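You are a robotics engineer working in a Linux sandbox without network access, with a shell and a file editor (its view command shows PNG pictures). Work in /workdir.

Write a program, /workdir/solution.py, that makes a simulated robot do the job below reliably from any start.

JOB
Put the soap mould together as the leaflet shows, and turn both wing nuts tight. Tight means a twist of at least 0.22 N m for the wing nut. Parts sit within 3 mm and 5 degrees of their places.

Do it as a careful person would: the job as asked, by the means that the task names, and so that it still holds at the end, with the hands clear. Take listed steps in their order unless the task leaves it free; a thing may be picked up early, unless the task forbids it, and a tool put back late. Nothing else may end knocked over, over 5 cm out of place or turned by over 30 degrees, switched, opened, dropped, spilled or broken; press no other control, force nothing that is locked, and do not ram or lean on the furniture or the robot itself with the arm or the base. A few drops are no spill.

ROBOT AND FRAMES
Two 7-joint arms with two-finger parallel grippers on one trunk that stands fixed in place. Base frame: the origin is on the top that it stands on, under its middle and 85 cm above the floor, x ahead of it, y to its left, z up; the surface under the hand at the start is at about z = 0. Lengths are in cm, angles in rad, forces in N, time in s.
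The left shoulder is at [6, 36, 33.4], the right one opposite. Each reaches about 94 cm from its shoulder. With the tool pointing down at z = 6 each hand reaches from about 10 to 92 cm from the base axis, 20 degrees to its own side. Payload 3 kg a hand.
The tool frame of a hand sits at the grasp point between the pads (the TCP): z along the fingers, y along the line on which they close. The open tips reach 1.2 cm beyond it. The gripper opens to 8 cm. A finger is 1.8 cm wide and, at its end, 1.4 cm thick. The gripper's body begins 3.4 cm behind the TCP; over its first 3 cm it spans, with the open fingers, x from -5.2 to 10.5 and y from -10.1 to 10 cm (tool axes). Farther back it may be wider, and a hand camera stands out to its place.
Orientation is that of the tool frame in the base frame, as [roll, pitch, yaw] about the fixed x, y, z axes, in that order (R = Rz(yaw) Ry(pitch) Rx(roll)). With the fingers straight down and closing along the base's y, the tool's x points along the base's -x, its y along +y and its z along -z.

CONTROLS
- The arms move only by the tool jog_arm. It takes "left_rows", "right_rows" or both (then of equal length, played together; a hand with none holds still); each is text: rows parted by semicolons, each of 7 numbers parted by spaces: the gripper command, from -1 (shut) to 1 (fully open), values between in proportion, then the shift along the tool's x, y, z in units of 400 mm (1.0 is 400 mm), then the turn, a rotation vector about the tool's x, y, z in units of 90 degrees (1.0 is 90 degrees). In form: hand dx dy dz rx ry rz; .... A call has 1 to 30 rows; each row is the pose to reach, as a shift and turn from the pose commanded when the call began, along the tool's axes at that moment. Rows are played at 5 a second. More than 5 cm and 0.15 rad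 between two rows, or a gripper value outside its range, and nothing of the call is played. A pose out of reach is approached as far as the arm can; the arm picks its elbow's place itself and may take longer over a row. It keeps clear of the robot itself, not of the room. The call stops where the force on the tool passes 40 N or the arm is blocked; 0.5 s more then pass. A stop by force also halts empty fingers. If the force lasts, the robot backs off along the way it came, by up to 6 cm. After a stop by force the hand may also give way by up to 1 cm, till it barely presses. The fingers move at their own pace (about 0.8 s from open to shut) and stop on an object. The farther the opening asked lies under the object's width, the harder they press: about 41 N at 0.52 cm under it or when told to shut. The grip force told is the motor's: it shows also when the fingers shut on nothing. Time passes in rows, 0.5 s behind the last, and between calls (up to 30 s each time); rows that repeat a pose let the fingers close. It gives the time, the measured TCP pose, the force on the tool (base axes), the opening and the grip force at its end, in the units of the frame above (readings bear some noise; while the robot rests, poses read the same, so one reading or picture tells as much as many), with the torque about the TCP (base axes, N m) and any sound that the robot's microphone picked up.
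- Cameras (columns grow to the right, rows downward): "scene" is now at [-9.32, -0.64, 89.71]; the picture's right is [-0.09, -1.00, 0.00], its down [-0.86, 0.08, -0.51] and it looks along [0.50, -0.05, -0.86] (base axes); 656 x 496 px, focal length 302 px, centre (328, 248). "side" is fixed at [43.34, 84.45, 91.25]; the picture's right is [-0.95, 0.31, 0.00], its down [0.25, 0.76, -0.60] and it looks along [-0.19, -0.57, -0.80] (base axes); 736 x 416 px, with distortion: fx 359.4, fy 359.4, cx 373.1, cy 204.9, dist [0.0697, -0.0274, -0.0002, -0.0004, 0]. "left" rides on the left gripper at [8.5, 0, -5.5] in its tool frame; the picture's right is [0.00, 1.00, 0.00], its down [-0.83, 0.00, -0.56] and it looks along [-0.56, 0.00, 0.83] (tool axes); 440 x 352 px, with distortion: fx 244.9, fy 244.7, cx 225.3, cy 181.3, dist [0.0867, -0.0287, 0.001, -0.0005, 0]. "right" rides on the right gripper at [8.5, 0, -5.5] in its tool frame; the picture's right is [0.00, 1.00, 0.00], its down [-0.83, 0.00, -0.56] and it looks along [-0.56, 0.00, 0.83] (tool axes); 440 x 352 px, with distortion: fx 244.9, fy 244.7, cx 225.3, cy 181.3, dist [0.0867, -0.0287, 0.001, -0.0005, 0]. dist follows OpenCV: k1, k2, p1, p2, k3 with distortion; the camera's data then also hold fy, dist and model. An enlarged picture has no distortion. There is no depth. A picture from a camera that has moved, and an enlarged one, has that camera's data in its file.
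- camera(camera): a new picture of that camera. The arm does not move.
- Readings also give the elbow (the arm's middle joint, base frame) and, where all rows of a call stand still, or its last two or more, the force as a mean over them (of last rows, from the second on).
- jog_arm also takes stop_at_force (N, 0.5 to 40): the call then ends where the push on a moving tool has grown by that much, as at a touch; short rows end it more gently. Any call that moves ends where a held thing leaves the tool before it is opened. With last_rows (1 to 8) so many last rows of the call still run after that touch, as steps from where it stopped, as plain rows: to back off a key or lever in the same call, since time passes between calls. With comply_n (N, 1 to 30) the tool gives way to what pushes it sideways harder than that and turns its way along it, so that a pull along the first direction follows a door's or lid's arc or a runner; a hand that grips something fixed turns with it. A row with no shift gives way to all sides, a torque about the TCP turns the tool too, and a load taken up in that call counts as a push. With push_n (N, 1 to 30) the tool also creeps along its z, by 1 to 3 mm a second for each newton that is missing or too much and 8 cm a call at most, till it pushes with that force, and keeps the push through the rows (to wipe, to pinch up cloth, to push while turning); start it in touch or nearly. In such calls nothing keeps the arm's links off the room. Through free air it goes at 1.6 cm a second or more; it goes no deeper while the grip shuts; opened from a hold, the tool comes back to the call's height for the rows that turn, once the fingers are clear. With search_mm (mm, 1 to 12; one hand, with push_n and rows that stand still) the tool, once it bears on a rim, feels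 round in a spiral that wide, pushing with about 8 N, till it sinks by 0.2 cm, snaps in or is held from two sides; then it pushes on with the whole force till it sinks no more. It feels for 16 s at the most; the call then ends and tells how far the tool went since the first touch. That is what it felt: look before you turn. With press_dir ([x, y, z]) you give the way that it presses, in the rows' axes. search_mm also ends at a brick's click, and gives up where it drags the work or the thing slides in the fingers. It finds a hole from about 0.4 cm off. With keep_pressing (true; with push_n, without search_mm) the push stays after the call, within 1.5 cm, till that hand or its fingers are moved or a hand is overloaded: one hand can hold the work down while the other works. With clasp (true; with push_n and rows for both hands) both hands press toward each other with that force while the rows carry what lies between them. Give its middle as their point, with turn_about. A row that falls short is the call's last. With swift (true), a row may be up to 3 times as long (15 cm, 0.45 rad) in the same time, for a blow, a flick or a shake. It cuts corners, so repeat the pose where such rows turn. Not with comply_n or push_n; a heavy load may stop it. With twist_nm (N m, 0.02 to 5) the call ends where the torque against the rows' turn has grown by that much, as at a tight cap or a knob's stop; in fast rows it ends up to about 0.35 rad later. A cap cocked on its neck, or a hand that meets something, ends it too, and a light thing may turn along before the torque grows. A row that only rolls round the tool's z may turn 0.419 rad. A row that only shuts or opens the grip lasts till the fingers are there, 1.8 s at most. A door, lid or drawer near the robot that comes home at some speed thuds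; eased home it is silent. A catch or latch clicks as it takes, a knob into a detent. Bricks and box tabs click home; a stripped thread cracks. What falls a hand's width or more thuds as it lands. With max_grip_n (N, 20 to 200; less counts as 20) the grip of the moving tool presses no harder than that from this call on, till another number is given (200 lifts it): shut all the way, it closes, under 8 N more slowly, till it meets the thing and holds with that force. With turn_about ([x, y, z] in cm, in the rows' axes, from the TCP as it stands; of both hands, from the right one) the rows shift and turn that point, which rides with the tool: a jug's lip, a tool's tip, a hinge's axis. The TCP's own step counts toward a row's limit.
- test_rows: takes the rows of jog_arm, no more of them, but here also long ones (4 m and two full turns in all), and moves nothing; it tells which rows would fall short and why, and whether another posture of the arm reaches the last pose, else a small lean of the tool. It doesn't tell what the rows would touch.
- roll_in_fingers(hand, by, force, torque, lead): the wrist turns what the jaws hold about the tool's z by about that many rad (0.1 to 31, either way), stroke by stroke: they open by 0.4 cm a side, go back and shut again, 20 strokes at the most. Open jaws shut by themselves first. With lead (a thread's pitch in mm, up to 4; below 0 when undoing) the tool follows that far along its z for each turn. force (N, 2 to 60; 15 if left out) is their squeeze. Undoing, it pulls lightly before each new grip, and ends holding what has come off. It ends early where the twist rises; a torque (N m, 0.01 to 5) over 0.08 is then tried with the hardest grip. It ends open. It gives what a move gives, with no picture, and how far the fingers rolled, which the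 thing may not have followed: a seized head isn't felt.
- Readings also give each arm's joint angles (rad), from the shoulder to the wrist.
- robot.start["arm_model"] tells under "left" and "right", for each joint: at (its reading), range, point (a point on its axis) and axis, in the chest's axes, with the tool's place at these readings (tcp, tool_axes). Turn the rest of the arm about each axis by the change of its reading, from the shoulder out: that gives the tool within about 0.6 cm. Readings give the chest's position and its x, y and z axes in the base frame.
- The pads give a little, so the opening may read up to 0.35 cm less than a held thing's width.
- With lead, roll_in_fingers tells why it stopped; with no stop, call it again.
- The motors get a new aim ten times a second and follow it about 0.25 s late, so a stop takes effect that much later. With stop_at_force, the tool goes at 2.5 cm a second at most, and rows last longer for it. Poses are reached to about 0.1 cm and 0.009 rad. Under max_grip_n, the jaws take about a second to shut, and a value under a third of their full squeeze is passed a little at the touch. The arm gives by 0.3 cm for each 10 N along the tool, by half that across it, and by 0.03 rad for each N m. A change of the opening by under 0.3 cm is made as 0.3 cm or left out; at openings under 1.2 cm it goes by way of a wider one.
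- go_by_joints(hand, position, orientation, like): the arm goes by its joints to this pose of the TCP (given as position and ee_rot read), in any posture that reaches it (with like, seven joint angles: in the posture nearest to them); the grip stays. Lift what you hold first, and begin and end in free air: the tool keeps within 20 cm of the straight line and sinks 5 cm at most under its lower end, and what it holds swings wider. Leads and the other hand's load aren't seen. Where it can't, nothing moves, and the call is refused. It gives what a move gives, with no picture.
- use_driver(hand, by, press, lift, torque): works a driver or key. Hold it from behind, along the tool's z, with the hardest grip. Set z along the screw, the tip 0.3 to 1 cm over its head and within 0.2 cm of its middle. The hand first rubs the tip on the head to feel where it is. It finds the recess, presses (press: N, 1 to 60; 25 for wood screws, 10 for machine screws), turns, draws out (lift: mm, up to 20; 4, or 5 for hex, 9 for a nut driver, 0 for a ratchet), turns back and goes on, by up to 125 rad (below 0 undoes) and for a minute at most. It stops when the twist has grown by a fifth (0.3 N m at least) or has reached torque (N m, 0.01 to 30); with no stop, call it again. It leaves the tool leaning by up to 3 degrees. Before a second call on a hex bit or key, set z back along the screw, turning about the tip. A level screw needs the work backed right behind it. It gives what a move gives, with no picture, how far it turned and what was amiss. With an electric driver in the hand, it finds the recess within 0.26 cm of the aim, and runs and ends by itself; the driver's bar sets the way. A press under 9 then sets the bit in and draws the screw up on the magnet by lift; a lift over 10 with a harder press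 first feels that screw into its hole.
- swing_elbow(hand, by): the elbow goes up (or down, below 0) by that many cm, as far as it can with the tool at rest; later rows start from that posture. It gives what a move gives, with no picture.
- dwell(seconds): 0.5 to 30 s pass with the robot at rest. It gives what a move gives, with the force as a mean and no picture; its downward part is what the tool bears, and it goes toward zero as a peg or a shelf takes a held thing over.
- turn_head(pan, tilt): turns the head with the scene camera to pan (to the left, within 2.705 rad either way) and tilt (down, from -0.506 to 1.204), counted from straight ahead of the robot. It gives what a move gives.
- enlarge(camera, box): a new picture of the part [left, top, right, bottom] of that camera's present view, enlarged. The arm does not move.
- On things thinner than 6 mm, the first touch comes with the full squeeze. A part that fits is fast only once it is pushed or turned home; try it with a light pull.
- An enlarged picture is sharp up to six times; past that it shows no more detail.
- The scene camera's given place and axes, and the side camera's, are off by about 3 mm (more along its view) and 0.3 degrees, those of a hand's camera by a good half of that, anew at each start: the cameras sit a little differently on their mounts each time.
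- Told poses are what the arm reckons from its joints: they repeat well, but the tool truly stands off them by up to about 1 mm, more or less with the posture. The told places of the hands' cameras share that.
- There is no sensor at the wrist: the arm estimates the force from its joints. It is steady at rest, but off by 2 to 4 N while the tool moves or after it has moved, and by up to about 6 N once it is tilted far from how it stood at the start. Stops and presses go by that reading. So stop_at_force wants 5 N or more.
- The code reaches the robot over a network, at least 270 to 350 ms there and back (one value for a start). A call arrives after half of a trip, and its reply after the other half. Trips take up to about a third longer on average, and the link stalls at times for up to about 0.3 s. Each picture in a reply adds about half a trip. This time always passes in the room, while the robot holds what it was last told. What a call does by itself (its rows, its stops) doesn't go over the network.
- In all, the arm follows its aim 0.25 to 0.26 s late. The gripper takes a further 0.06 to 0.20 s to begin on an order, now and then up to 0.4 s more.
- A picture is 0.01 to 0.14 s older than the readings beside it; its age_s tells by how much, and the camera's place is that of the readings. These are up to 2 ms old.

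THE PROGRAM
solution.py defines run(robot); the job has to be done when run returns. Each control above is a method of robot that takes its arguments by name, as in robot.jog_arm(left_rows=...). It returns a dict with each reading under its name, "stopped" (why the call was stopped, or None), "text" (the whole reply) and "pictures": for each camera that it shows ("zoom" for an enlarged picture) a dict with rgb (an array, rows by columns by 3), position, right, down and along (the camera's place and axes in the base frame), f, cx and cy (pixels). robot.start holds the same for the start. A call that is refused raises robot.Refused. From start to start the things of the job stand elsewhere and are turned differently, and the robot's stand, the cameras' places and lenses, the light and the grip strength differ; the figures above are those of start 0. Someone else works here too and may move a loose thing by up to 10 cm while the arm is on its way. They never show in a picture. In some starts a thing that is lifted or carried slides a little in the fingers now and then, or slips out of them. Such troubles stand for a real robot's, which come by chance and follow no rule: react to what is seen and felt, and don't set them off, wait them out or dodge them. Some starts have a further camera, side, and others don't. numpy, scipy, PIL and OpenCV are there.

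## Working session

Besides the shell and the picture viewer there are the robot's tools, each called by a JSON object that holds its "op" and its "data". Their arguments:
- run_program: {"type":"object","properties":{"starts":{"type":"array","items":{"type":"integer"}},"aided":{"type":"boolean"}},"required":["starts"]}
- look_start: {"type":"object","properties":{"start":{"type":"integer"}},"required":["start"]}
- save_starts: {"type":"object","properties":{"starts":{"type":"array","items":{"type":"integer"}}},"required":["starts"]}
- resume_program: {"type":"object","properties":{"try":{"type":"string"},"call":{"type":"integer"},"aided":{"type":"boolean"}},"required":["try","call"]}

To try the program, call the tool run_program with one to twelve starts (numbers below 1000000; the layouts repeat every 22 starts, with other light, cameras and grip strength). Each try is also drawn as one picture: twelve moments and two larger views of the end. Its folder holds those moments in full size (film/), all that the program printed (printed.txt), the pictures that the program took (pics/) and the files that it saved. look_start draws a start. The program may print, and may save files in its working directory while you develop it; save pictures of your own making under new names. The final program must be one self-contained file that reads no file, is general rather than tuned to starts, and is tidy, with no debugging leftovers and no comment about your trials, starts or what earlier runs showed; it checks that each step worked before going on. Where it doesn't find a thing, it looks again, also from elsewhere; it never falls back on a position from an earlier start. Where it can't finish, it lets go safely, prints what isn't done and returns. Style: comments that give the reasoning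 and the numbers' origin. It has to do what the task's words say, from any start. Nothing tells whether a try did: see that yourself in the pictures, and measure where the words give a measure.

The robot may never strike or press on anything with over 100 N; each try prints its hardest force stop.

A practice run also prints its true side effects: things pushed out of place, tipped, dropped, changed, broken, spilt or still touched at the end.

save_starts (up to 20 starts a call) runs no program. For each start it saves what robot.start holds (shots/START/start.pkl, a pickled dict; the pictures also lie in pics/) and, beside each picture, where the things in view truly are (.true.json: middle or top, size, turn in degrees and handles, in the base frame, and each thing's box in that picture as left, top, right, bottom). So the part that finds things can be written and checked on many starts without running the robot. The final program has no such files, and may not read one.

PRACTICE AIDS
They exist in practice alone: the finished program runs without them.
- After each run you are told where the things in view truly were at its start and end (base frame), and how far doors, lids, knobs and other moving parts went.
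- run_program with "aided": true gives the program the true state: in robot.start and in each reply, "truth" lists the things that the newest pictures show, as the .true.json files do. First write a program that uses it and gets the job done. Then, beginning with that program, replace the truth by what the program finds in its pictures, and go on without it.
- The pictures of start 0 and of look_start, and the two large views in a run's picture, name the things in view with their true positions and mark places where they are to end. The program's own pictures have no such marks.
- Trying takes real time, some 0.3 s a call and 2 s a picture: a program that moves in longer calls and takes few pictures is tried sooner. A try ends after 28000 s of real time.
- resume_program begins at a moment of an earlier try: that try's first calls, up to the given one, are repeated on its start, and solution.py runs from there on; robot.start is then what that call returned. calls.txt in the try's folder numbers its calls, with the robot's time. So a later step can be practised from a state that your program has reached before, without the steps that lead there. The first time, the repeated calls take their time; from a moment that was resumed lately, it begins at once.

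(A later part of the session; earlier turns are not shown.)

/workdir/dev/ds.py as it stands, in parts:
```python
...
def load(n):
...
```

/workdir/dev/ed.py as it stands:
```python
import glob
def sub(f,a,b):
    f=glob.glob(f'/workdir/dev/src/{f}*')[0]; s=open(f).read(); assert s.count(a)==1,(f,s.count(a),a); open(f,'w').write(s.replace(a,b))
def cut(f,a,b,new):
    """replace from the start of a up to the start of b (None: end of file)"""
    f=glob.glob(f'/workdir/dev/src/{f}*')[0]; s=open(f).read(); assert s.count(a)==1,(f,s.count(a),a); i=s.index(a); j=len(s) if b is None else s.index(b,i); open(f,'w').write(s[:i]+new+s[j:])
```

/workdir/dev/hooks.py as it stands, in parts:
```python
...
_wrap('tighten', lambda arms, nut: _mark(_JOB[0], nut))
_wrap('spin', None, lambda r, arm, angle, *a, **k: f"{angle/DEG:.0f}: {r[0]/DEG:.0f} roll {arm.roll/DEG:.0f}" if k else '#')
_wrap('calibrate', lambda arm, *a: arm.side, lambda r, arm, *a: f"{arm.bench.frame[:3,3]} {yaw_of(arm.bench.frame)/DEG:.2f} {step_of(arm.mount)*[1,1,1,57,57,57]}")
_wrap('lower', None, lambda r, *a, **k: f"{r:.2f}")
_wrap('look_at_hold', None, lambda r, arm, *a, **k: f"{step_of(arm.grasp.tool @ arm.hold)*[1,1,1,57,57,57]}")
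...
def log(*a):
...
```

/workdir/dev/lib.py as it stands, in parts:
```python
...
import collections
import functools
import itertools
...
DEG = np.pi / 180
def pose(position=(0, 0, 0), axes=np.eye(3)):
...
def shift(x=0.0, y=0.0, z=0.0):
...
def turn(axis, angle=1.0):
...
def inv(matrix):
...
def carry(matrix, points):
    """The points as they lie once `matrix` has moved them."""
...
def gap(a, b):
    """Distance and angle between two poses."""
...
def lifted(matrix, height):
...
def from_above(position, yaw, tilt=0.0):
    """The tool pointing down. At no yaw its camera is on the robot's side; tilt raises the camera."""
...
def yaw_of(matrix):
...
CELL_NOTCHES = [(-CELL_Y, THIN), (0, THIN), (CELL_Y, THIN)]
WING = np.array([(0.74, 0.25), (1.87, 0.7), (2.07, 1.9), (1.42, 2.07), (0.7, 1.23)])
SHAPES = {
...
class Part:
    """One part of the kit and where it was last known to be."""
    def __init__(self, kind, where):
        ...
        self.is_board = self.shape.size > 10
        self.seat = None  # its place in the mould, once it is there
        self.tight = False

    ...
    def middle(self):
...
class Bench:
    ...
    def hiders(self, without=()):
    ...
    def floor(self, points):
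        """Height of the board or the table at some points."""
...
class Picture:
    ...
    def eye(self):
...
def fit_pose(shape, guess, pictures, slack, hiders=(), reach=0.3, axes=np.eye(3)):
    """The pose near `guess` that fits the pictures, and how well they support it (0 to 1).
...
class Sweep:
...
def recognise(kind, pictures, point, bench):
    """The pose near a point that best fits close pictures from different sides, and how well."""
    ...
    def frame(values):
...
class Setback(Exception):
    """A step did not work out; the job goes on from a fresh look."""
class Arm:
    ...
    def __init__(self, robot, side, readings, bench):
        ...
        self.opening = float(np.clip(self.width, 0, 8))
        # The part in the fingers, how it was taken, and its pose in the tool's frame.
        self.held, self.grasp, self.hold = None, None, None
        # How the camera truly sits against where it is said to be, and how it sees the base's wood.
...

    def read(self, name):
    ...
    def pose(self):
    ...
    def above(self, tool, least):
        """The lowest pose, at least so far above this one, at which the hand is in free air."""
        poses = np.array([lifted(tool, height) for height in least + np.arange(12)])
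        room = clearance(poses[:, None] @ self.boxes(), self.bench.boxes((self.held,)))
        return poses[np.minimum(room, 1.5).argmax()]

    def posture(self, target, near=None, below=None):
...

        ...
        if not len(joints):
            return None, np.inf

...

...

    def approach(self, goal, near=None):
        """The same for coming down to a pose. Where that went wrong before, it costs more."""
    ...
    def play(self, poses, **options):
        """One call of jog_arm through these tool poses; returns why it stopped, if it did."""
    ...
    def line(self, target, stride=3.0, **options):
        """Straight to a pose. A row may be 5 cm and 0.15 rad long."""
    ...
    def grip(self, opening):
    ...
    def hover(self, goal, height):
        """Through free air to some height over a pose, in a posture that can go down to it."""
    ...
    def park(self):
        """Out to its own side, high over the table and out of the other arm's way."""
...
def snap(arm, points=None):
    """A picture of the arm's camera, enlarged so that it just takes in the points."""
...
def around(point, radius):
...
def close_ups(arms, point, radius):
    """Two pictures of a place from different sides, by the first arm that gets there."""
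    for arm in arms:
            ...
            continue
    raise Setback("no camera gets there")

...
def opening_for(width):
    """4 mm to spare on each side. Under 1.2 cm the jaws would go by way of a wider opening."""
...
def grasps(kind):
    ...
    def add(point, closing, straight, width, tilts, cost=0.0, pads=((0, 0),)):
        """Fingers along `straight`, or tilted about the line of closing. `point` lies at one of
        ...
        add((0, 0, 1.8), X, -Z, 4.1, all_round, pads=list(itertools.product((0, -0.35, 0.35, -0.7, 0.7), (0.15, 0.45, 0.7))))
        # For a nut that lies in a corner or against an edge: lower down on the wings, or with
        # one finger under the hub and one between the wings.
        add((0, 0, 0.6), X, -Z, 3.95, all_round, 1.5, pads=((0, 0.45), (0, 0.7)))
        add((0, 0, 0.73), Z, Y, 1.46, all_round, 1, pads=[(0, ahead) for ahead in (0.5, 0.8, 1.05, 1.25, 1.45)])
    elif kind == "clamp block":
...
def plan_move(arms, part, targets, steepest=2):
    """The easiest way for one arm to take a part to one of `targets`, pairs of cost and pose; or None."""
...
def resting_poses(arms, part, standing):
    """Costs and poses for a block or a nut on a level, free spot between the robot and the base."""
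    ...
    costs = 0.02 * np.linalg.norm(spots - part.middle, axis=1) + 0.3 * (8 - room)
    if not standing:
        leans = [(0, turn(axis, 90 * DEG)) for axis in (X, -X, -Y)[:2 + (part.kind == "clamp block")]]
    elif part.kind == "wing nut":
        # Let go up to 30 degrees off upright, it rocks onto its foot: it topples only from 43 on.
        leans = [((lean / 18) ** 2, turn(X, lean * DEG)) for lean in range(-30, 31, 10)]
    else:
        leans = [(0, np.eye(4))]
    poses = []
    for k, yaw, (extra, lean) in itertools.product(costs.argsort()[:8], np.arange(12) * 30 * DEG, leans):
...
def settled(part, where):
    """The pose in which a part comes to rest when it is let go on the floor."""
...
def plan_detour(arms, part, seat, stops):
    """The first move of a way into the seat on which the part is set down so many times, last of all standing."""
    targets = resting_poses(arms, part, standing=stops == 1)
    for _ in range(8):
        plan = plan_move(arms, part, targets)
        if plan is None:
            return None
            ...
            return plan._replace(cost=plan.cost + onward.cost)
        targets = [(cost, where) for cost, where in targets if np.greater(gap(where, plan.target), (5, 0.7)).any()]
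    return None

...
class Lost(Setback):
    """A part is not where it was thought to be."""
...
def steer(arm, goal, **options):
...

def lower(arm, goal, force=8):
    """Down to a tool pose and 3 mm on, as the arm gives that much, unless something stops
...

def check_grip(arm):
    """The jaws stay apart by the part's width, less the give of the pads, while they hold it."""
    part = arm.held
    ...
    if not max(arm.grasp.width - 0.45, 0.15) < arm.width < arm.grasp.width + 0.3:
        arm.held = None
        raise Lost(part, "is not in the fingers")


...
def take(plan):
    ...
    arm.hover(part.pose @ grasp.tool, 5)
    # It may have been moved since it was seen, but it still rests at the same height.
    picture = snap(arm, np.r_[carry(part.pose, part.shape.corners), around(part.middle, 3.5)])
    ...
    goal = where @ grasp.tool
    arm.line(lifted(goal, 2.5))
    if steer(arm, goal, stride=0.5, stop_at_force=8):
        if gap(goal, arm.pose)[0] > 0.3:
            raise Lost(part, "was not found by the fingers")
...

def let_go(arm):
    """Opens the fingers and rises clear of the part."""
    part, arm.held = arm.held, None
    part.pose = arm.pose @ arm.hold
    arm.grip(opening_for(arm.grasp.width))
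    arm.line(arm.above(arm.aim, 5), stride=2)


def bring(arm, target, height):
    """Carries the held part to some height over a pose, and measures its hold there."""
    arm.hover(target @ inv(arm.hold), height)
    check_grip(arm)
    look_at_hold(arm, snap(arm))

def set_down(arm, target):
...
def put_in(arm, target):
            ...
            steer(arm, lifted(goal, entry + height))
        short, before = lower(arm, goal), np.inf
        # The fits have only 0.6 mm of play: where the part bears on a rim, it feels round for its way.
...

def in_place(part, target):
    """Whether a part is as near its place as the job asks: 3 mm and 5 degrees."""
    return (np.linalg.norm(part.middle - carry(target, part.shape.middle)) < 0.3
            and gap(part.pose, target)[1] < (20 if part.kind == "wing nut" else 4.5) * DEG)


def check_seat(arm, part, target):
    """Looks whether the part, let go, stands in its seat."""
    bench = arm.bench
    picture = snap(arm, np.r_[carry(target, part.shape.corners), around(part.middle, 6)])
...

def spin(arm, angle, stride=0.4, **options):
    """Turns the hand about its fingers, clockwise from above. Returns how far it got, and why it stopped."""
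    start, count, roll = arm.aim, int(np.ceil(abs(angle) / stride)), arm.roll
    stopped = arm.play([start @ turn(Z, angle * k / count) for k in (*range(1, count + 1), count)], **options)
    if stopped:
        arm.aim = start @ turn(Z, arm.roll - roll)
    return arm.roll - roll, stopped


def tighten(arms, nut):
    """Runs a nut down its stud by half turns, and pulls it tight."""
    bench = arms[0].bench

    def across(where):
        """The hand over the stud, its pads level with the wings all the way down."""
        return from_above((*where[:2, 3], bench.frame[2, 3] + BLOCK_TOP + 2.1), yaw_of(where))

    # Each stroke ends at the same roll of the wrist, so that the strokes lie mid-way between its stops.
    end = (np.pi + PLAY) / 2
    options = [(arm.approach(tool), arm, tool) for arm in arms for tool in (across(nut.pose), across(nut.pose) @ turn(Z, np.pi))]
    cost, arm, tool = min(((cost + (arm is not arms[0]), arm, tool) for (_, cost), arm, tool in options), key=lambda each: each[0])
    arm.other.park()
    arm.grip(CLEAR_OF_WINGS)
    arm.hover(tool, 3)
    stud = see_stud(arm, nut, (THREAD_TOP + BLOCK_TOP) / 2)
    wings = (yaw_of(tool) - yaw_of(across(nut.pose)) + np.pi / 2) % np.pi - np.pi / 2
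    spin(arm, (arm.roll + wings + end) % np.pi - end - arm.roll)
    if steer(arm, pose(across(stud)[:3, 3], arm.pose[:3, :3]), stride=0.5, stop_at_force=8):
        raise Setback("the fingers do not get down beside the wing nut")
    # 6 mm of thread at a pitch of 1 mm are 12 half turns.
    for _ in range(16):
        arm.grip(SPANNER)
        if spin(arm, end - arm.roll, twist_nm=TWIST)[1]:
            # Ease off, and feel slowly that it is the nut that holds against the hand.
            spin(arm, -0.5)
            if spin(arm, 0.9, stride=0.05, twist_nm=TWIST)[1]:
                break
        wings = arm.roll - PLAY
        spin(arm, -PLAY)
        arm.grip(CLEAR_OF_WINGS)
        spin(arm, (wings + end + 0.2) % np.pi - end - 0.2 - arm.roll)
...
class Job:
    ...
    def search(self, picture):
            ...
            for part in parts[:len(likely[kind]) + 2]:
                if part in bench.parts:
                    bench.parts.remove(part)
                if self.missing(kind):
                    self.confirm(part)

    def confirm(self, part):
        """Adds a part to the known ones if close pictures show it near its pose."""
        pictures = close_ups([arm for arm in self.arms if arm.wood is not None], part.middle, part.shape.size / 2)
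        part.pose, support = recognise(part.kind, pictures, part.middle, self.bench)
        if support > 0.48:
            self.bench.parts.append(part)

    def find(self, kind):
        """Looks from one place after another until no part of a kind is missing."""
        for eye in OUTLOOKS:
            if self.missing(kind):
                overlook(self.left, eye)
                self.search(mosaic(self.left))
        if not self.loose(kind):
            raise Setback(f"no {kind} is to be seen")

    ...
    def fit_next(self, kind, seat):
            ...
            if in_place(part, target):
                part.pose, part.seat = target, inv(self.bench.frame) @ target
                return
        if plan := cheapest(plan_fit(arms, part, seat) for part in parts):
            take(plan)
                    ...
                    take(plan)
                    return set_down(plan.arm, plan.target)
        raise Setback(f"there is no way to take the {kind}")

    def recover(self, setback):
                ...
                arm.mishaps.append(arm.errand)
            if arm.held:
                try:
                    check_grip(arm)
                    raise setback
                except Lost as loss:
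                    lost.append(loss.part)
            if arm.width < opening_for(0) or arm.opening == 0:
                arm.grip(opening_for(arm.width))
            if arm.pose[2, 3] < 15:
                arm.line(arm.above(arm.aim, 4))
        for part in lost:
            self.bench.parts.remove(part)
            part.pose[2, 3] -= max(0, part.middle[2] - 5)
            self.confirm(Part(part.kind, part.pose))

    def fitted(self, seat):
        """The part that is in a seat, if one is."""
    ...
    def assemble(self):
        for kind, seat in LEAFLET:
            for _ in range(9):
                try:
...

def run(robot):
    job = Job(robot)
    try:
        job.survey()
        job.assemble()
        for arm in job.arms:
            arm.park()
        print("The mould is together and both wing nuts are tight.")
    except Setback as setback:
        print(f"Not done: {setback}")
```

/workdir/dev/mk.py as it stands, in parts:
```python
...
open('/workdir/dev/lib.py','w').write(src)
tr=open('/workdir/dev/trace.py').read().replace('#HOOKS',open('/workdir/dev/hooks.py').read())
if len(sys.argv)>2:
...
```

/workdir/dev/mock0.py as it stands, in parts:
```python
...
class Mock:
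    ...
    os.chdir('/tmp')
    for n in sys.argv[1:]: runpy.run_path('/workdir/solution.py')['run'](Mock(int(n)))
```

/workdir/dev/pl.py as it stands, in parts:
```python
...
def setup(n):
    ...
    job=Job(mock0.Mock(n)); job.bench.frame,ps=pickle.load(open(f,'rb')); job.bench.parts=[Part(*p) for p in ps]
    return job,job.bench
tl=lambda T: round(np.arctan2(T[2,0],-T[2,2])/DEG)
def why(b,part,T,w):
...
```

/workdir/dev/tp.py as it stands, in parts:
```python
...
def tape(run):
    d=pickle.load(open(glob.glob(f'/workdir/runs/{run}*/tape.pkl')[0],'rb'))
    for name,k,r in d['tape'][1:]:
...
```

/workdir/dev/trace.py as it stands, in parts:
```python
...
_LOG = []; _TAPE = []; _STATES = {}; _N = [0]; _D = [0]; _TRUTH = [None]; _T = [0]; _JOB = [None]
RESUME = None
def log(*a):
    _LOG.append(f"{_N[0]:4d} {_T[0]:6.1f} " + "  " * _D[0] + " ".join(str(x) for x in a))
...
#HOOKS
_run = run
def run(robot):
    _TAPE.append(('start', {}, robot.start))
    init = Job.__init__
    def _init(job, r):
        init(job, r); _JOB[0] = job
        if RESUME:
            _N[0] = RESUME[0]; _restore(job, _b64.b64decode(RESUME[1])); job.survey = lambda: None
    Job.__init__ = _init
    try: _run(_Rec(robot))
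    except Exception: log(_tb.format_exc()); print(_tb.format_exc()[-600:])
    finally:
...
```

```bash
cd /workdir
grep -n -A26 "tighten STATE" runs/027_start18/log.txt | head -27 | cut -c1-170; echo; grep -n -A16 "tighten STATE" runs/027_start10/log.txt | tail -9 | cut -c1-170; sed -n 500,510p runs/027_start10/log.txt | cut -c1-250
```

```text
454: 268  490.6 tighten STATE wing nut
455- 269  493.9   . go_ l [35.19 41.96 29.41] F [-0.1  0.3  2.5] M [-0.06 -0.07 -0.03] w 4.94   
456- 270  496.3   . go_ l [33.58 69.09 43.21] F [-1.4  1.   0.3] M [-0.1  -0.27 -0.03] w 4.94   
457- 271  498.7   . jog r [ 33.52 -69.12  43.24] F [0.  1.5 0.6] M [-0.02  0.18  0.19] w 5.41   
458- 272  500.9   . go_ r [ 35.08 -27.27  33.17] F [ 0.2  1.7 -0.4] M [-0.27  0.08 -0.14] w 5.41   
459- 273  503.9   . go_ r [36.62 14.62 23.16] F [0.7 0.7 1.4] M [-0.09 -0.03  0.05] w 5.41   
460- 274  503.9   fit_pose -> MOULD 0.67 [ 0.03 -0.17  0.03] r[0.1 0.  0.1] moved [ 0.03 -0.17  0.03  0.06  0.02  0.11] 0.1s
461- 274  503.9   fit_pose -> wing nut 0.67 [-0.02 11.28  8.83] r[ -0.1  -0.1 -62.5] moved [-0.02 -0.02  0.39 -0.08 -0.15 -2.76] 0.0s
462- 275  505.8   . jog r [36.68 14.6  23.13] F [0.  0.5 0.9] M [-0.05 -0.09  0.02] w 5.41   
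463- 276  512.1   . jog r [36.65 14.41 10.18] F [1.1 1.3 1.2] M [-0.45  0.04  0.  ] w 5.41 {'stop_at_force': 8}  
464- 277  513.8   . jog r [36.65 14.41 10.19] F [1.1 1.3 1.2] M [-0.44  0.05  0.03] w 2.21   
465- 278  516.0   . jog r [36.65 14.42 10.18] F [-0.2  0.5 -0.4] M [0.14 0.05 0.03] w 2.21 {'twist_nm': 0.6}  
466- 278  516.0   spin -> 125: 113 roll 100 0.0s
467- 279  517.5   . jog r [36.65 14.39 10.16] F [0.2 0.1 0.2] M [-0.12  0.03  0.11] w 2.21   
468- 280  519.2   . jog r [36.64 14.4  10.15] F [0.2 0.  0.1] M [-0.13  0.07  0.1 ] w 5.41   
469- 281  520.4   . jog r [36.64 14.39 10.14] F [ 0.1  0.5 -0.4] M [-0.2   0.12 -0.1 ] w 5.41   
470- 282  521.9   . jog r [36.63 14.4  10.14] F [ 0.1  0.5 -0.3] M [-0.22  0.11 -0.11] w 2.21   
471- 283  523.5   . jog r [36.6  14.43 10.14] F [-1.7  4.   0.2] M [-0.3   0.16  0.22] w 2.21 {'twist_nm': 0.6}  
472- 283  523.5   spin -> 54: 49 roll 106 0.0s
473- 284  525.0   . jog r [36.66 14.4  10.13] F [-0.3  0.6  0.2] M [-0.08 -0.01  0.11] w 2.21   
474- 285  526.6   . jog r [36.65 14.4  10.11] F [-0.2  0.7  0.2] M [-0.09  0.    0.12] w 5.41   
475- 286  529.5   . jog r [36.64 14.4  10.16] F [-0.6  0.1  0.6] M [-0.16  0.01  0.  ] w 5.41   
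476- 287  531.2   . jog r [36.64 14.4  10.14] F [-0.8  0.   0.4] M [-0.17  0.01  0.  ] w 2.21   
477- 288  534.3   . jog r [36.56 14.43 10.1 ] F [-2.4  1.9  0.5] M [-0.09 -0.08 -0.15] w 2.21 {'twist_nm': 0.6}  
478- 288  534.3   spin -> 210: 190 roll 91 0.0s
479- 289  535.8   . jog r [36.63 14.37 10.19] F [-0.2  1.7 -0.2] M [-0.27  0.09  0.02] w 2.21   
480- 290  537.4   . jog r [36.62 14.37 10.13] F [-0.1  1.6 -0.4] M [-0.14  0.09  0.02] w 5.41   

428- 247  407.0   . jog l [36.84  9.44 10.12] F [-1.1 -0.6  0.7] M [ 0.08 -0.3   0.11] w 2.24   
429- 248  409.6   . jog l [36.84  9.53 10.16] F [-2.7  1.5  0. ] M [ 0.08 -0.29 -0.07] w 2.32 {'twist_nm': 0.6}  
430- 248  409.6   spin -> 169: 166 roll 108 0.0s
431- 249  411.0   . jog l [36.88  9.44 10.18] F [-1.4 -0.3 -1.4] M [ 0.17 -0.31  0.07] w 2.3   
432- 250  412.6   . jog l [36.87  9.44 10.16] F [-1.4 -0.3 -1.4] M [ 0.18 -0.31  0.07] w 5.4   
433- 251  415.3   . jog l [36.87  9.45 10.14] F [-0.9 -0.1  0.3] M [ 0.17 -0.15  0.01] w 5.4   
434- 252  416.9   . jog l [36.88  9.45 10.15] F [-0.9 -0.2  0.3] M [ 0.19 -0.16  0.01] w 2.19   
435- 253  419.9   . jog l [36.89  9.49 10.13] F [-2.7  2.  -0.3] M [ 0.05 -0.28  0.09] w 2.21 {'twist_nm': 0.6}  
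436- 253  419.9   spin -> 224: 219 roll 107 0.0s
 307  531.0   . jog l [36.87  9.44 10.15] F [-0.7 -1.3 -1.2] M [ 0.25 -0.19  0.01] w 2.19   
 308  533.4   . jog l [36.83  9.48 10.1 ] F [0.  0.  0.9] M [ 0.11 -0.06  0.01] w 1.81 {'twist_nm': 0.6} stopped in row 8 (left hand): the torque grew by the amount asked; the commanded pose is n 
 308  533.4   spin -> 225: 135 roll 21 0.0s
 309  534.8   . jog l [36.81  9.45 10.09] F [ 0.  -2.4 -1.2] M [ 0.38 -0.14 -0.02] w 2.19   
 310  539.4   . jog l [36.81  9.51 10.1 ] F [-1.3 -0.5 -0.2] M [ 0.04 -0.25  0.68] w 2.27 {'twist_nm': 0.6} stopped in row 19 (left hand): the torque grew by the amount asked; the commanded pose is  
 310  539.4   spin -> 52: 45 roll 38 0.0s
 311  540.5   . jog l [36.79  9.5  10.1 ] F [-0.3 -2.6 -1.3] M [ 0.43 -0.19  0.  ] w 2.21  stopped in row 2 (left hand): the held thing left the tool; the commanded pose is now the  
 312  542.2   . jog l [36.78  9.49 10.1 ] F [-0.2 -2.9 -1.5] M [ 0.44 -0.24 -0.01] w 5.4   
 313  543.4   . jog l [36.76  9.49 13.11] F [-1.4 -0.6 -0.7] M [ 0.14 -0.27 -0.04] w 5.4   
 314  543.4   fit_pose -> MOULD 0.64 [ 0.11 -0.12  0.07] r[ 0.1 -0.  -0.4] moved [ 0.11 -0.12  0.07  0.09 -0.   -0.43] 0.1s
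 314  543.4   fit_pose -> wing nut 0.53 [ 0.2  11.31  8.15] r[ 0.4  0.  90.1] moved [-0.   -0.01 -0.04  0.4   0.12  8.24] 0.0s
```

```bash
cd /workdir && cat > /tmp/edit.py <<'E'
from ed import *
sub('20','''WING = np.array(''','''NUT_ROLL = 16 * DEG  # a lying nut rolls this far, till the tip of one wing is down
WING = np.array(''')
sub('60','''        # For a nut that lies in a corner or against an edge: lower down on the wings, or with
        # one finger under the hub and one between the wings.
        add((0, 0, 0.6), X, -Z, 3.95, all_round, 1.5, pads=((0, 0.45), (0, 0.7)))
''','''        # Once it has rolled, the lower tip is 4 mm over the floor. Only level fingers get down to
        # that, and they catch it with the lowest corner of a pad.
        for roll, way in itertools.product((NUT_ROLL, -NUT_ROLL), (1, -1)):
            level, down = carry(turn(Z, roll), [X, way * Y])
            add(1.87 * Z + 0.4 * down, level, down, 4.05, range(-50, 51, 10), 1,
                [(0, 0.9), (0.45, 0.95), (-0.45, 0.95), (0.66, 0.96), (-0.66, 0.96)])
        # To move it only: one finger under the hub and one between the wings.
''')
sub('60','''    if not standing:
        leans = [(0, turn(axis, 90 * DEG)) for axis in (X, -X, -Y)[:2 + (part.kind == "clamp block")]]
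    elif part.kind == "wing nut":
        # Let go up to 30 degrees off upright, it rocks onto its foot: it topples only from 43 on.
        leans = [((lean / 18) ** 2, turn(X, lean * DEG)) for lean in range(-30, 31, 10)]
    else:
        leans = [(0, np.eye(4))]
''','''    if part.kind == "clamp block":
        leans = [(0, np.eye(4))] if standing else [(0, turn(axis, 90 * DEG)) for axis in (X, -X, -Y)]
    elif standing:
        # Let go up to 30 degrees off upright, it rocks onto its foot: it topples only from 43 on.
        leans = [((lean / 18) ** 2, turn(X, lean * DEG)) for lean in range(-30, 31, 10)]
    else:
        leans = [(0, turn(axis, 90 * DEG) @ turn(Z, roll)) for axis in (X, -X) for roll in (NUT_ROLL, -NUT_ROLL)]
''')
cut('60','''    targets = resting_poses(arms, part, standing=stops == 1)''','''        if plan is None:''','''    targets, dead_end = resting_poses(arms, part, standing=stops == 1), part.pose
    for _ in range(8):
        targets = [(cost, where) for cost, where in targets if np.greater(gap(where, dead_end), (5, 0.7)).any()]
        plan = plan_move(arms, part, targets)
''')
sub('60','''        targets = [(cost, where) for cost, where in targets if np.greater(gap(where, plan.target), (5, 0.7)).any()]
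''','''        dead_end = plan.target
''')
sub('50','''        """The lowest pose, at least so far above this one, at which the hand is in free air."""''','''        """A pose at least so far above this one, and little more, at which the hand is in free air."""''')
sub('50','''        return poses[np.minimum(room, 1.5).argmax()]''','''        return poses[(np.minimum(room, 1.5) - 0.08 * np.arange(12)).argmax()]''')
sub('50','''        # The part in the fingers, how it was taken, and its pose in the tool's frame.
        self.held, self.grasp, self.hold = None, None, None''','''        # The part in the fingers, how it was taken, and its pose in the tool's frame.
        self.held, self.grasp, self.hold = None, None, None''')

cut('70','def lower(','def check_grip','''def lower(arm, goal, force):
    """Down to a tool pose and 3 mm on, as the arm gives that much. Returns how far over it the tool stops."""
    steer(arm, lifted(goal, -0.3), stride=0.4, stop_at_force=force)
    return arm.pose[2, 3] - goal[2, 3]


def work_in(arm, goal):
    """The same for a fit, which has only 0.6 mm of play: where the part bears on a rim, it feels round for its way."""
    short, before = lower(arm, goal, 8), np.inf
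    while 0.25 < short < before - 0.15:
        arm.play([arm.aim] * 2, push_n=10, search_mm=3, press_dir=(-arm.aim[2, :3]).tolist())
        short, before = arm.pose[2, 3] - goal[2, 3], short
    return short


''')
sub('70','''        arm.held = None
        raise Lost(part, "is not in the fingers")''','''        arm.held = None
        part.pose = lifted(part.pose, min(0, 3 - part.middle[2]))  # it has fallen
        raise Lost(part, "is not in the fingers")''')
cut('70','''    # It may have been moved since it was seen''','''    arm.line(lifted(goal, 2.5))''','''    # It may have been moved since it was seen, or a nut may have rolled, but it rests at the same height.
    picture = snap(arm, np.r_[carry(part.pose, part.shape.corners), around(part.middle, 3.5)])
    where, support = max((fit_pose(part.shape, part.pose @ turn(Z, roll), [picture], (0.2, 0.2, 0.02, 0.01, 0.01, 0.05),
                                   arm.bench.hiders((part,)), 0.35)
                          for roll in ((0, NUT_ROLL, -NUT_ROLL) if part.kind == "wing nut" else [0])), key=lambda fit: fit[1])
    if support < 0.4 or gap(where, part.pose)[1] > 10 * DEG:
        raise Lost(part, "is no longer where it was")
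    part.pose = part.origin = where
    # For a nut the fingers feel for the floor, so as to catch all there is of its lower wing.
    goal = lifted(where @ grasp.tool, -0.15 if part.kind == "wing nut" else 0)
''')
sub('70','''        if gap(goal, arm.pose)[0] > 0.3:''','''        if gap(goal, arm.pose)[0] > 0.35:''')
sub('70','''    let_go(arm)
    part.pose = settled(part, target)
''','''    let_go(arm)


def put_back(arm):
    """Returns the held part to where it was taken from or, with no way there, lowers it onto what is under it."""
    part = arm.held
    try:
        arm.hover(part.origin @ inv(arm.hold), 3)
        work_in(arm, part.origin @ inv(arm.hold))
    except Setback:
        lower(arm, lifted(arm.pose, -carry(arm.pose @ arm.hold, part.shape.corners)[:, 2].min()), 5)
    let_go(arm)
''')
cut('70','''        short, before = lower(arm, goal), np.inf''','''        check_grip(arm)
        if short < 0.35''','''        short = work_in(arm, goal)
''')
cut('70','def in_place','def check_seat','''def in_place(part, target):
    """Whether a part is as near its place as the job asks: 3 mm and 5 degrees. A nut may have gone on down its thread."""
    off, angle = part.middle - carry(target, part.shape.middle), gap(part.pose, target)[1]
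    if part.kind == "wing nut":
        return np.linalg.norm([*off[:2], max(off[2], 0)]) < 0.3 and angle < 20 * DEG
    return np.linalg.norm(off) < 0.3 and angle < 4.5 * DEG


''')
cut('70','def spin(',None,'''def spin(arm, angle, stride=0.4, **options):
    """Turns the hand about its fingers, clockwise from above. Returns why it stopped, if it did."""
    start, count = arm.aim, int(np.ceil(abs(angle) / stride))
    stopped = arm.play([start @ turn(Z, angle * k / count) for k in (*range(1, count + 1), count)], **options)
    if stopped:
        arm.aim = start @ turn(Z, yaw_of(inv(start) @ arm.pose))
    return stopped


def tighten(arms, nut):
    """Runs a nut down its stud by half turns, and pulls it tight."""
    bench = arms[0].bench

    def across(where):
        """The hand over the stud, its pads level with the wings all the way down."""
        return from_above((*where[:2, 3], bench.frame[2, 3] + BLOCK_TOP + 2.1), yaw_of(where))

    options = [(arm.approach(tool)[1] + 3 * (arm is not arms[0]), arm, tool)
               for arm in arms for tool in (across(nut.pose), across(nut.pose) @ turn(Z, np.pi))]
    _, arm, tool = min(options, key=lambda option: option[0])
    arm.other.park()
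    arm.grip(CLEAR_OF_WINGS)
    arm.hover(tool, 3)
    stud = see_stud(arm, nut)
    # Each stroke ends at the same roll of the wrist, so that the strokes lie mid-way between its stops.
    end = (np.pi + PLAY) / 2
    spin(arm, (arm.roll + yaw_of(tool) - yaw_of(across(nut.pose)) + end) % np.pi - end - arm.roll)
    if steer(arm, pose(across(stud)[:3, 3], arm.pose[:3, :3]), stride=0.5, stop_at_force=8):
        raise Setback("the fingers do not get down beside the wing nut")
    # 6 mm of thread at a pitch of 1 mm are 12 half turns; some strokes are shorter.
    for _ in range(20):
        arm.grip(SPANNER)
        holds = "torque" in str(spin(arm, end - arm.roll, twist_nm=TWIST))
        if holds:
            # Ease off, and feel slowly that it is the nut that holds against the hand.
            spin(arm, -0.5)
            holds = "torque" in str(spin(arm, 0.9, stride=0.05, twist_nm=TWIST))
        wings = arm.aim @ turn(Z, -PLAY)
        nut.pose = pose(nut.pose[:3, 3]) @ turn(Z, yaw_of(wings))
        spin(arm, -0.5)
        arm.grip(CLEAR_OF_WINGS)
        if holds:
            break
        spin(arm, yaw_of(inv(arm.aim) @ wings) - np.pi * (arm.roll > PLAY))
    else:
        raise Setback("the wing nut does not get tight")
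    arm.line(lifted(wings, 3))
    see_stud(arm, nut)
    if nut.pose[2, 3] - bench.frame[2, 3] > BLOCK_TOP + 0.3:
        raise Setback("the wing nut is stuck above its block")
    nut.tight = True


def see_stud(arm, nut):
    """Measures how high a nut is on its stud and how its wings stand. Returns the stud's foot."""
    picture = snap(arm, around(nut.middle, 8))
    stud = see_mould(arm.bench, picture) @ shift(*nut.seat[:2, 3])
    where, support = max((fit_pose(nut.shape, stud @ shift(z=height) @ turn(Z, yaw_of(nut.pose) + off * DEG), [picture],
                                   (0.03, 0.03, 0.2, 0.01, 0.01, 0.2), arm.bench.hiders((nut,)), 0.3)
                          for height in (BLOCK_TOP, THREAD_TOP) for off in (0, -15, 15)), key=lambda fit: fit[1])
    if support < 0.35:
        raise Lost(nut, "is not to be seen on its stud")
    nut.pose = where
    return stud
''')
sub('25','''        self.seat = None  # its place in the mould, once it is there
''','''        self.origin = None  # where it was last taken from
        self.seat = None  # its place in the mould, once it is there
''')

cut('80','''    def confirm(''','''    def find(''','''    def confirm(self, part):
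        """Keeps a part among the known ones only if close pictures show it near its pose."""
        bench = self.bench
        pictures = close_ups([arm for arm in self.arms if arm.wood is not None], part.middle, part.shape.size / 2)
        if part in bench.parts:
            bench.parts.remove(part)
        if pictures:
            where, support = recognise(part.kind, pictures, part.middle, bench)
            if support > 0.48:
                # What lies about on the floor lies on it: that is surer than the height in the pictures.
                corners = carry(where, part.shape.corners)
                sunk = (bench.floor(corners) - corners[:, 2]).max()
                bench.parts.append(Part(part.kind, lifted(where, sunk if abs(sunk) < 0.2 else 0)))

''')
sub('80','''                if part in bench.parts:
                    bench.parts.remove(part)
                if self.missing(kind):
                    self.confirm(part)
''','''                if part in bench.parts or self.missing(kind):
                    self.confirm(part)
''')
sub('80','''                part.pose, part.seat = target, inv(self.bench.frame) @ target
                return
''','''                part.seat = inv(self.bench.frame) @ target
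                return
''')
sub('80','''                    return set_down(plan.arm, plan.target)
''','''                    set_down(plan.arm, plan.target)
                    return self.confirm(plan.part)
''')
cut('80','''            if arm.held:
                try:''','''    def fitted''','''            if arm.held:
                lost.append(arm.held)
                with contextlib.suppress(Lost):
                    check_grip(arm)
                    put_back(arm)
            if arm.opening == 0:
                arm.grip(opening_for(arm.width))
            if arm.pose[2, 3] < 15:
                arm.line(arm.above(arm.aim, 4))
        for part in lost:
            self.confirm(part)

''')
sub('80','for _ in range(9):','for _ in range(16):')
cut('80','def run(robot)',None,'''def run(robot):
    job = Job(robot)
    try:
        job.survey()
        job.assemble()
        print("The mould is together and both wing nuts are tight.")
    except Setback as setback:
        print(f"Not done: {setback}")
    for arm in job.arms:
        with contextlib.suppress(Setback):
            arm.park()
''')
sub('00','import functools','import contextlib\nimport functools')
sub('55','''    """Two pictures of a place from different sides, by the first arm that gets there."""''','''    """Two pictures of a place from different sides, by the first arm that gets there; or None."""''')
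sub('55','''    raise Setback("no camera gets there")''','''    return None''')
E
PYTHONPATH=dev python /tmp/edit.py && python - <<'E'
import re
f='/workdir/dev/hooks.py'; s=open(f).read()
s=s.replace('''f"{angle/DEG:.0f}: {r[0]/DEG:.0f} roll {arm.roll/DEG:.0f}" if k else '#')''','''f"{angle/DEG:.0f}: roll {arm.roll/DEG:.0f} {str(r)[:70]}" if k or r else '#')''')
s=s.replace("_wrap('lower',","_wrap('put_back', lambda arm: '')\n_wrap('lower',")
open(f,'w').write(s)
f='/workdir/dev/pl.py'; s=open(f).read()
s=s.replace('''    return job,job.bench
tl=''','''    for p in job.bench.parts:
        if p.kind=='wing nut' and abs(p.pose[2,2])<.2 and abs(p.pose[2,0])<.05:
            p.pose=p.pose@turn(Z,NUT_ROLL*int(os.environ.get('R',1))); c=carry(p.pose,p.shape.corners); p.pose[2,3]+=(job.bench.floor(c)-c[:,2]).max()
    return job,job.bench
tl=''')
open(f,'w').write(s)
E
time dev/par dev/p1.py "0 1 2 3 5 6" "7 9 12 13 15 16 18"
```

```text
== 0
   wing nut via2 l c19.8 s0.4 w1.46 tilt 4->4 up0.00 at [ 19. -16.] 11.9
   wing nut via1 l c15.3 s0.2 w4.05 tilt -30->41 up0.94 at [ 19. -17.] 4.9
   wing nut fit l c2.9 s0.0 w4.1 tilt 10->10 up1.00 at [32. 15.] 2.6
   wing nut via2 r c33.3 s0.2 w4.05 tilt 21->20 up0.00 at [19. -8.] 3.9
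   wing nut via1 l c14.2 s0.2 w4.05 tilt -30->41 up0.94 at [ 19. -12.] 1.3
   wing nut fit l c3.0 s0.0 w4.1 tilt 30->30 up1.00 at [32. -8.] 0.1
== 1
   wing nut via1 l c11.8 s0.2 w4.05 tilt -18->51 up0.94 at [ 23. -20.] 1.9
   wing nut fit l c1.0 s0.0 w4.1 tilt 0->0 up1.00 at [37. 10.] 0.8
   wing nut NONE NONE 0.5
== 2
   cross divider fit l c6.1 s-7.5 w0.4 tilt 0->0 up1.00 at [37. 12.] 0.3
   clamp block via1 l c7.5 s0.7 w4.9 tilt -10->-10 up1.00 at [16. -7.] 3.0
   wing nut via1 l c11.9 s0.0 w4.1 tilt -19->40 up0.87 at [ 24. -15.] 5.5
   wing nut fit l c2.4 s0.0 w4.1 tilt 0->0 up1.00 at [37. 20.] 2.9
   wing nut via2 l c15.2 s0.4 w1.46 tilt 4->4 up0.00 at [ 24. -14.] 3.5
   wing nut via1 l c10.6 s0.2 w4.05 tilt 40->-31 up0.94 at [ 24. -13.] 3.1
   wing nut fit l c1.0 s0.0 w4.1 tilt 0->0 up1.00 at [37. -3.] 0.7
== 3
   clamp block via2 l c13.7 s0.6 w2.6 tilt 0->0 up0.00 at [ 17. -11.] 3.6
   clamp block via1 r c10.2 s0.4 w2.6 tilt 50->-40 up1.00 at [16. -6.] 2.2
   wing nut via1 l c11.4 s0.0 w4.1 tilt 30->-30 up0.87 at [ 24. -18.] 3.5
   wing nut fit l c1.5 s0.0 w4.1 tilt 0->0 up1.00 at [37. 15.] 1.5
   wing nut via2 l c13.0 s0.4 w1.46 tilt 3->4 up0.00 at [ 24. -19.] 2.3
   wing nut via1 l c9.6 s0.2 w4.05 tilt 40->-31 up0.94 at [ 24. -18.] 1.8
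   wing nut fit l c0.4 s0.0 w4.1 tilt 0->0 up1.00 at [37. -8.] 0.3
== 5
   wing nut via2 l c19.7 s-0.0 w1.46 tilt 16->-16 up0.00 at [ 16. -14.] 12.6
   wing nut via1 l c12.9 s-0.2 w4.05 tilt 30->-31 up0.87 at [ 24. -17.] 1.8
   wing nut fit l c1.1 s0.0 w4.1 tilt 0->0 up1.00 at [37. 10.] 0.7
   wing nut NONE NONE 0.4
== 6
   cross divider fit l c6.1 s-7.5 w0.4 tilt 0->0 up1.00 at [37. 13.] 0.3
   clamp block via2 l c13.1 s0.0 w3.6 tilt 0->0 up0.00 at [ 25. -21.] 1.0
   clamp block via1 l c9.0 s0.7 w4.9 tilt -30->60 up1.00 at [ 23. -18.] 0.7
   wing nut via2 l c17.2 s0.3 w1.46 tilt 6->6 up0.00 at [ 24. -14.] 10.4
   wing nut via1 l c11.9 s0.2 w4.05 tilt 40->-31 up0.94 at [ 24. -13.] 4.6
   wing nut fit l c2.3 s0.0 w4.1 tilt 0->0 up1.00 at [37. 20.] 2.4
   wing nut via2 l c15.9 s0.4 w1.46 tilt 4->4 up0.00 at [ 24. -14.] 3.8
   wing nut via1 l c10.7 s0.2 w4.05 tilt 40->-31 up0.94 at [ 24. -13.] 3.0
   wing nut fit l c1.1 s0.0 w4.1 tilt 0->0 up1.00 at [37. -3.] 0.7
== 7
   clamp block NONE NONE 7.8
   wing nut fit l c1.3 s0.0 w4.1 tilt 9->10 up1.00 at [37. 10.] 1.0
   wing nut NONE NONE 10.6
== 9
   wing nut via2 l c15.8 s0.4 w1.46 tilt 3->4 up0.00 at [ 24. -21.] 5.7
   wing nut via1 l c11.2 s0.2 w4.05 tilt -30->50 up0.98 at [ 24. -20.] 2.0
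   wing nut fit l c1.0 s0.0 w4.1 tilt 0->0 up1.00 at [37. 10.] 0.8
   wing nut via2 l c17.5 s0.2 w4.05 tilt -2->0 up0.00 at [ 24. -21.] 1.9
   wing nut via1 l c10.4 s0.2 w4.05 tilt -30->50 up0.98 at [ 24. -20.] 1.3
   wing nut fit l c0.3 s0.0 w4.1 tilt 0->0 up1.00 at [ 37. -13.] 0.2
== 12
   wing nut via1 l c17.7 s0.2 w4.05 tilt -18->41 up0.87 at [ 12. -17.] 3.2
   wing nut fit l c3.5 s0.0 w4.1 tilt -10->-10 up1.00 at [32. 10.] 1.4
   wing nut via2 l c30.2 s0.2 w4.05 tilt 18->20 up0.00 at [ 19. -13.] 10.4
   wing nut via1 l c16.2 s0.2 w4.05 tilt -20->41 up0.87 at [ 12. -17.] 1.4
   wing nut fit l c2.7 s0.0 w4.1 tilt -10->-10 up1.00 at [ 32. -13.] 0.7
== 13
   wing nut via2 l c21.5 s0.2 w4.05 tilt 0->0 up0.00 at [ 24. -35.] 15.5
   wing nut via1 l c12.9 s0.2 w4.05 tilt 40->-21 up0.87 at [17. -7.] 2.4
   wing nut fit l c1.8 s0.0 w4.1 tilt 0->0 up1.00 at [37.  5.] 1.1
   wing nut via2 l c23.8 s-0.0 w1.46 tilt 15->16 up0.00 at [16. -1.] 11.6
   wing nut via1 l c16.2 s0.2 w4.05 tilt -20->41 up0.87 at [17. -1.] 2.4
   wing nut fit l c2.2 s0.0 w4.1 tilt 20->20 up1.00 at [ 37. -18.] 1.0
== 15
   wing nut via2 l c25.7 s0.5 w1.46 tilt -2->-4 up0.00 at [ 18. -15.] 16.7
   wing nut via1 l c16.2 s0.2 w4.05 tilt -20->41 up0.87 at [ 19. -12.] 1.9
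   wing nut fit l c3.5 s0.0 w4.1 tilt 30->30 up1.00 at [32. 14.] 0.6
   wing nut via2 l c17.5 s0.4 w1.46 tilt -4->-4 up0.00 at [ 18. -19.] 2.9
   wing nut via1 l c11.7 s0.2 w4.05 tilt 40->-31 up0.94 at [ 19. -18.] 1.9
   wing nut fit l c1.0 s0.0 w4.1 tilt 0->0 up1.00 at [32. -8.] 0.5
== 16
   cross divider fit l c6.2 s-7.5 w0.4 tilt 0->0 up1.00 at [31.  8.] 0.3
   wing nut NONE NONE 0.4
   wing nut NONE NONE 0.4
== 18
     give l c4.5 s-7.5 w4.4 tilt 0->-12 up0.65 at [41.  0.]
   end hand r c0.9 s3.3 w1.2 tilt 156->-15 up1.00 at [37. -6.] 1.6
   wing nut fit l c1.6 s0.0 w4.1 tilt 0->0 up1.00 at [37. 15.] 2.2
   wing nut fit l c1.1 s0.0 w4.1 tilt 10->10 up1.00 at [37. -8.] 0.3
real	2m16.670s
user	4m14.431s
sys	0m3.987s
```

```bash
cd /workdir && cat > dev/mk.py <<'E'
"""mk.py [run_folder call]... [extra.py]: builds solution.py with the trace (and states to resume from)"""
import sys,glob,pickle,base64
src=''.join(open(f).read() for f in sorted(glob.glob('/workdir/dev/src/*.py')))
open('/workdir/dev/lib.py','w').write(src)
tr=open('/workdir/dev/trace.py').read().replace('#HOOKS',open('/workdir/dev/hooks.py').read())
a=sys.argv[1:]; out=[]
if len(a)%2: tr=tr.replace('_run = run',open(a.pop()).read()+'\n_run = run')
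for run,n in zip(a[::2],map(int,a[1::2])):
    d=pickle.load(open(glob.glob(f'/workdir/runs/{run}*/tape.pkl')[0],'rb')); k=d['resume'][0] if d['resume'] else 0; t=0
    for name,_,r in d['tape'][1:]:
        if k>=n: break
        if isinstance(r,dict): k+=1; t=r.get('t',t)
    out.append((n,base64.b64encode(d['states'][n]),t))
if out: tr=tr.replace('RESUMES = []',f'RESUMES = {out!r}')
open('/workdir/solution.py','w').write(src+tr)
E
python - <<'E'
f='/workdir/dev/trace.py'; s=open(f).read()
s=s.replace("RESUME = None\n","RESUMES = []\n").replace("    init = Job.__init__\n","    init = Job.__init__; RESUME = min(RESUMES, key=lambda r: abs(r[2] - robot.start.get('t', 0))) if RESUMES and robot.start.get('t', 1) > 0.5 else None\n")
open(f,'w').write(s)
E
python dev/mk.py 027_start10 314 027_start0 229 027_start18 268 && cat > dev/lg <<'E'
#!/bin/bash
# lg RUN [from [to]] : the main events of a run
awk -v a=${2:-0} -v b=${3:-99999} '($1>=a && $1<=b) || $1!~/^[0-9]+$/' /workdir/runs/$1*/log.txt | grep -E "${P:-SETBACK|take |hand_over|set_down|put_back|recognise ->|tighten|torque|Error|REFUSED|File}" | grep -v "^ *[0-9]* *[0-9.]* *\. jog.*twist" | cut -c1-${W:-190}
E
chmod +x dev/lg
```

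```text
(no output)
```

{"op": "resume_program", "data": {"try": "027_start10", "call": 314}}

```text
start 10: the program ran to its end; ended at 554 s after 3 calls; force stops 0; side effects: none; picture: runs/028_start10/film.png
truly, at the start (base frame, cm): mould side middle [33.3, 23.8, 3.7], turned 0.0 degrees; mould side middle [33.3, 16.0, 3.7], turned 0.0 degrees; long divider middle [33.3, 19.9, 3.7], turned 0.0 degrees; mould end middle [35.3, -18.7, 3.4], turned 0.0 degrees; mould end middle [35.3, -22.0, 3.4], turned 0.0 degrees; cross divider middle [35.3, -24.9, 3.4], turned 0.0 degrees; cross divider middle [35.3, -27.6, 3.4], turned 0.0 degrees; cross divider middle [35.3, -30.3, 3.4], turned 0.0 degrees; clamp block middle [23.1, 8.2, 3.6], turned -90.0 degrees; clamp block middle [19.8, -24.4, 3.6], turned 43.0 degrees; wing nut middle [23.1, -8.0, 2.0], turned -90.0 degrees; wing nut middle [20.4, -15.2, 1.7], turned 28.0 degrees; sprayer pump handle middle [63.0, 2.0, 24.1], slid to 0.0 (shut 0.0, open 9.0); sprayer trigger button middle [63.0, -3.8, 21.0], slid to -0.0 (shut 0.0, open 0.4); stain spray trigger middle [50.3, 15.3, 18.3], turned to -0.0 degrees (shut 0.0, open 18.0); pressure sprayer middle [63.0, 1.3, 10.5], turned 90.0 degrees
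truly, at the end (base frame, cm): mould side middle [30.9, -1.8, 4.6], turned 89.0 degrees; mould side middle [42.5, -2.0, 4.6], turned -91.0 degrees; long divider middle [36.7, -1.9, 4.6], turned -91.0 degrees; mould end middle [36.8, 7.0, 4.9], turned 179.0 degrees; mould end middle [36.6, -10.7, 4.9], turned -1.0 degrees; cross divider middle [36.7, 2.3, 4.9], turned -1.0 degrees; cross divider middle [36.6, -6.1, 4.9], turned 179.0 degrees; cross divider middle [35.3, -30.3, 3.4], turned 0.0 degrees; clamp block middle [36.7, -12.7, 5.4], turned -91.0 degrees; clamp block middle [36.8, 8.9, 5.4], turned 89.0 degrees; wing nut middle [36.8, 9.6, 9.1], turned -84.0 degrees; wing nut middle [20.4, -15.2, 1.7], turned 27.0 degrees; soap mould board middle [33.3, -3.0, 1.2], turned -90.0 degrees; mould base middle [36.7, -1.8, 5.3], turned -90.0 degrees; soap flaker crank middle [29.3, -43.0, 9.8], turned to 0.0 degrees (shut 0.0, open 360.0); rechargeable battery middle [49.8, -16.0, 2.5], turned -90.0 degrees
truly, parts that move: sprayer pump handle slides from 0 (shut) to 90 (open) mm: 0 at the start, 0 to 0 on the way, 0 at the end; sprayer trigger button slides from 0 (shut) to 4 (open) mm: -0 at the start, -0 to -0 on the way, -0 at the end; stain spray trigger turns from 0 (shut) to 18 (open) degrees: -0 at the start, -0 to -0 on the way, -0 at the end; soap flaker crank turns from 0 (shut) to 360 (open) degrees: 0 at the start, 0 to 0 on the way, 0 at the end; flake drawer slides from 0 (shut) to 80 (open) mm: 0 at the start, 0 to 0 on the way, 0 at the end; detergent pump slides from 0 (shut) to 13 (open) mm: -0 at the start, -0 to -0 on the way, -0 at the end; softener pump slides from 0 (shut) to 13 (open) mm: -0 at the start, -0 to -0 on the way, -0 at the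 end; hand-crank washer lid turns from 0 (shut) to 100 (open) degrees: -0 at the start, -0 to -0 on the way, -0 at the end

    self.fit_next(kind, seat)
    ~~~~~~~~~~~~~^^^^^^^^^^^^
  File "solution.py", line 1921, in g
    try: r = f(*a, **k)
             ~^^^^^^^^^
  File "solution.py", line 1828, in fit_next
    take(plan)
    ~~~~^^^^^^
  File "solution.py", line 1921, in g
    try: r = f(*a, **k)
             ~^^^^^^^^^
  File "solution.py", line 1501, in take
    picture = snap(arm, np.r_[carry(part.pose, part.shape.corners), around(part.middle, 3.5)])
  File "solution.py", line 1093, in snap
    lens = arm.robot.start["pictures"][arm.side]
           ~~~~~~~~~~~~~~~~~~~~~~~~~~~^^^^^^^^^^
KeyError: 'left'

calls 317 t 554.1 cpu 6
```

```bash
cd /workdir && python - <<'E'
f='/workdir/dev/trace.py'; s=open(f).read()
s=s.replace("    def _init(job, r):\n","    if RESUME:\n        robot.start['pictures'] = {c: robot.camera(camera=c)['pictures'][c] for c in ('left', 'right')}\n        RESUME = (RESUME[0] + 2,) + RESUME[1:]\n    def _init(job, r):\n")
open(f,'w').write(s)
E
python dev/mk.py 027_start10 314 027_start0 229 027_start18 268; grep -E "take .*cross|put_in|check_seat ->" runs/027_start10/log.txt | sed -n 11,24p | cut -c1-170; ls runs/027_start10/film; python dev/tile.py /tmp/a.png 2 runs/027_start10/pics/2[12]*_zoom.png 2>&1 | tail -1; ls runs/027_start10/pics/2[12]*_zoom.png
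```

```text
 144  243.8   take left cross divider c2.2 at[-2.7   0.    4.35] w0.40 tilt 0->0 from [ -1.37 -23.09   1.21] r[0. 0. 0.] to [-0.    4.25  2.7 ] r[0. 0. 0.]
 151  255.2   put_in [-0.    4.25  2.7 ] r[0. 0. 0.]
 163  271.8     check_seat -> ok 0.1s
 163  271.8   take left cross divider c4.0 at[-7.55  0.    4.35] w0.40 tilt 0->0 from [ -1.37 -25.79   1.21] r[0. 0. 0.] to [-0.   -4.25  2.7 ] r[  0.   0. 180.]
 171  286.9   put_in [-0.   -4.25  2.7 ] r[  0.   0. 180.]
 183  305.4     check_seat -> ok 0.1s
 190  318.5   put_in [ 0.   11.45  2.7 ] r[  0.   0. -90.]
 201  336.5     check_seat -> ok 0.1s
 208  347.1   put_in [  0.   -11.45   2.7 ] r[ 0.  0. 90.]
 220  364.4     check_seat -> ok 0.1s
 228  378.2   put_in [ 0.   11.45  8.7 ] r[  0.   0. -30.]
 240  392.4     check_seat -> ok 0.1s
00_0s.png
01_31s.png
02_72s.png
03_98s.png
04_131s.png
05_184s.png
06_233s.png
07_321s.png
08_403s.png
09_503s.png
10_688s.png
11_741s.png
runs/027_start10/pics/210_zoom.png
runs/027_start10/pics/216_zoom.png
runs/027_start10/pics/219_zoom.png
runs/027_start10/pics/226_zoom.png
runs/027_start10/pics/228_zoom.png
```

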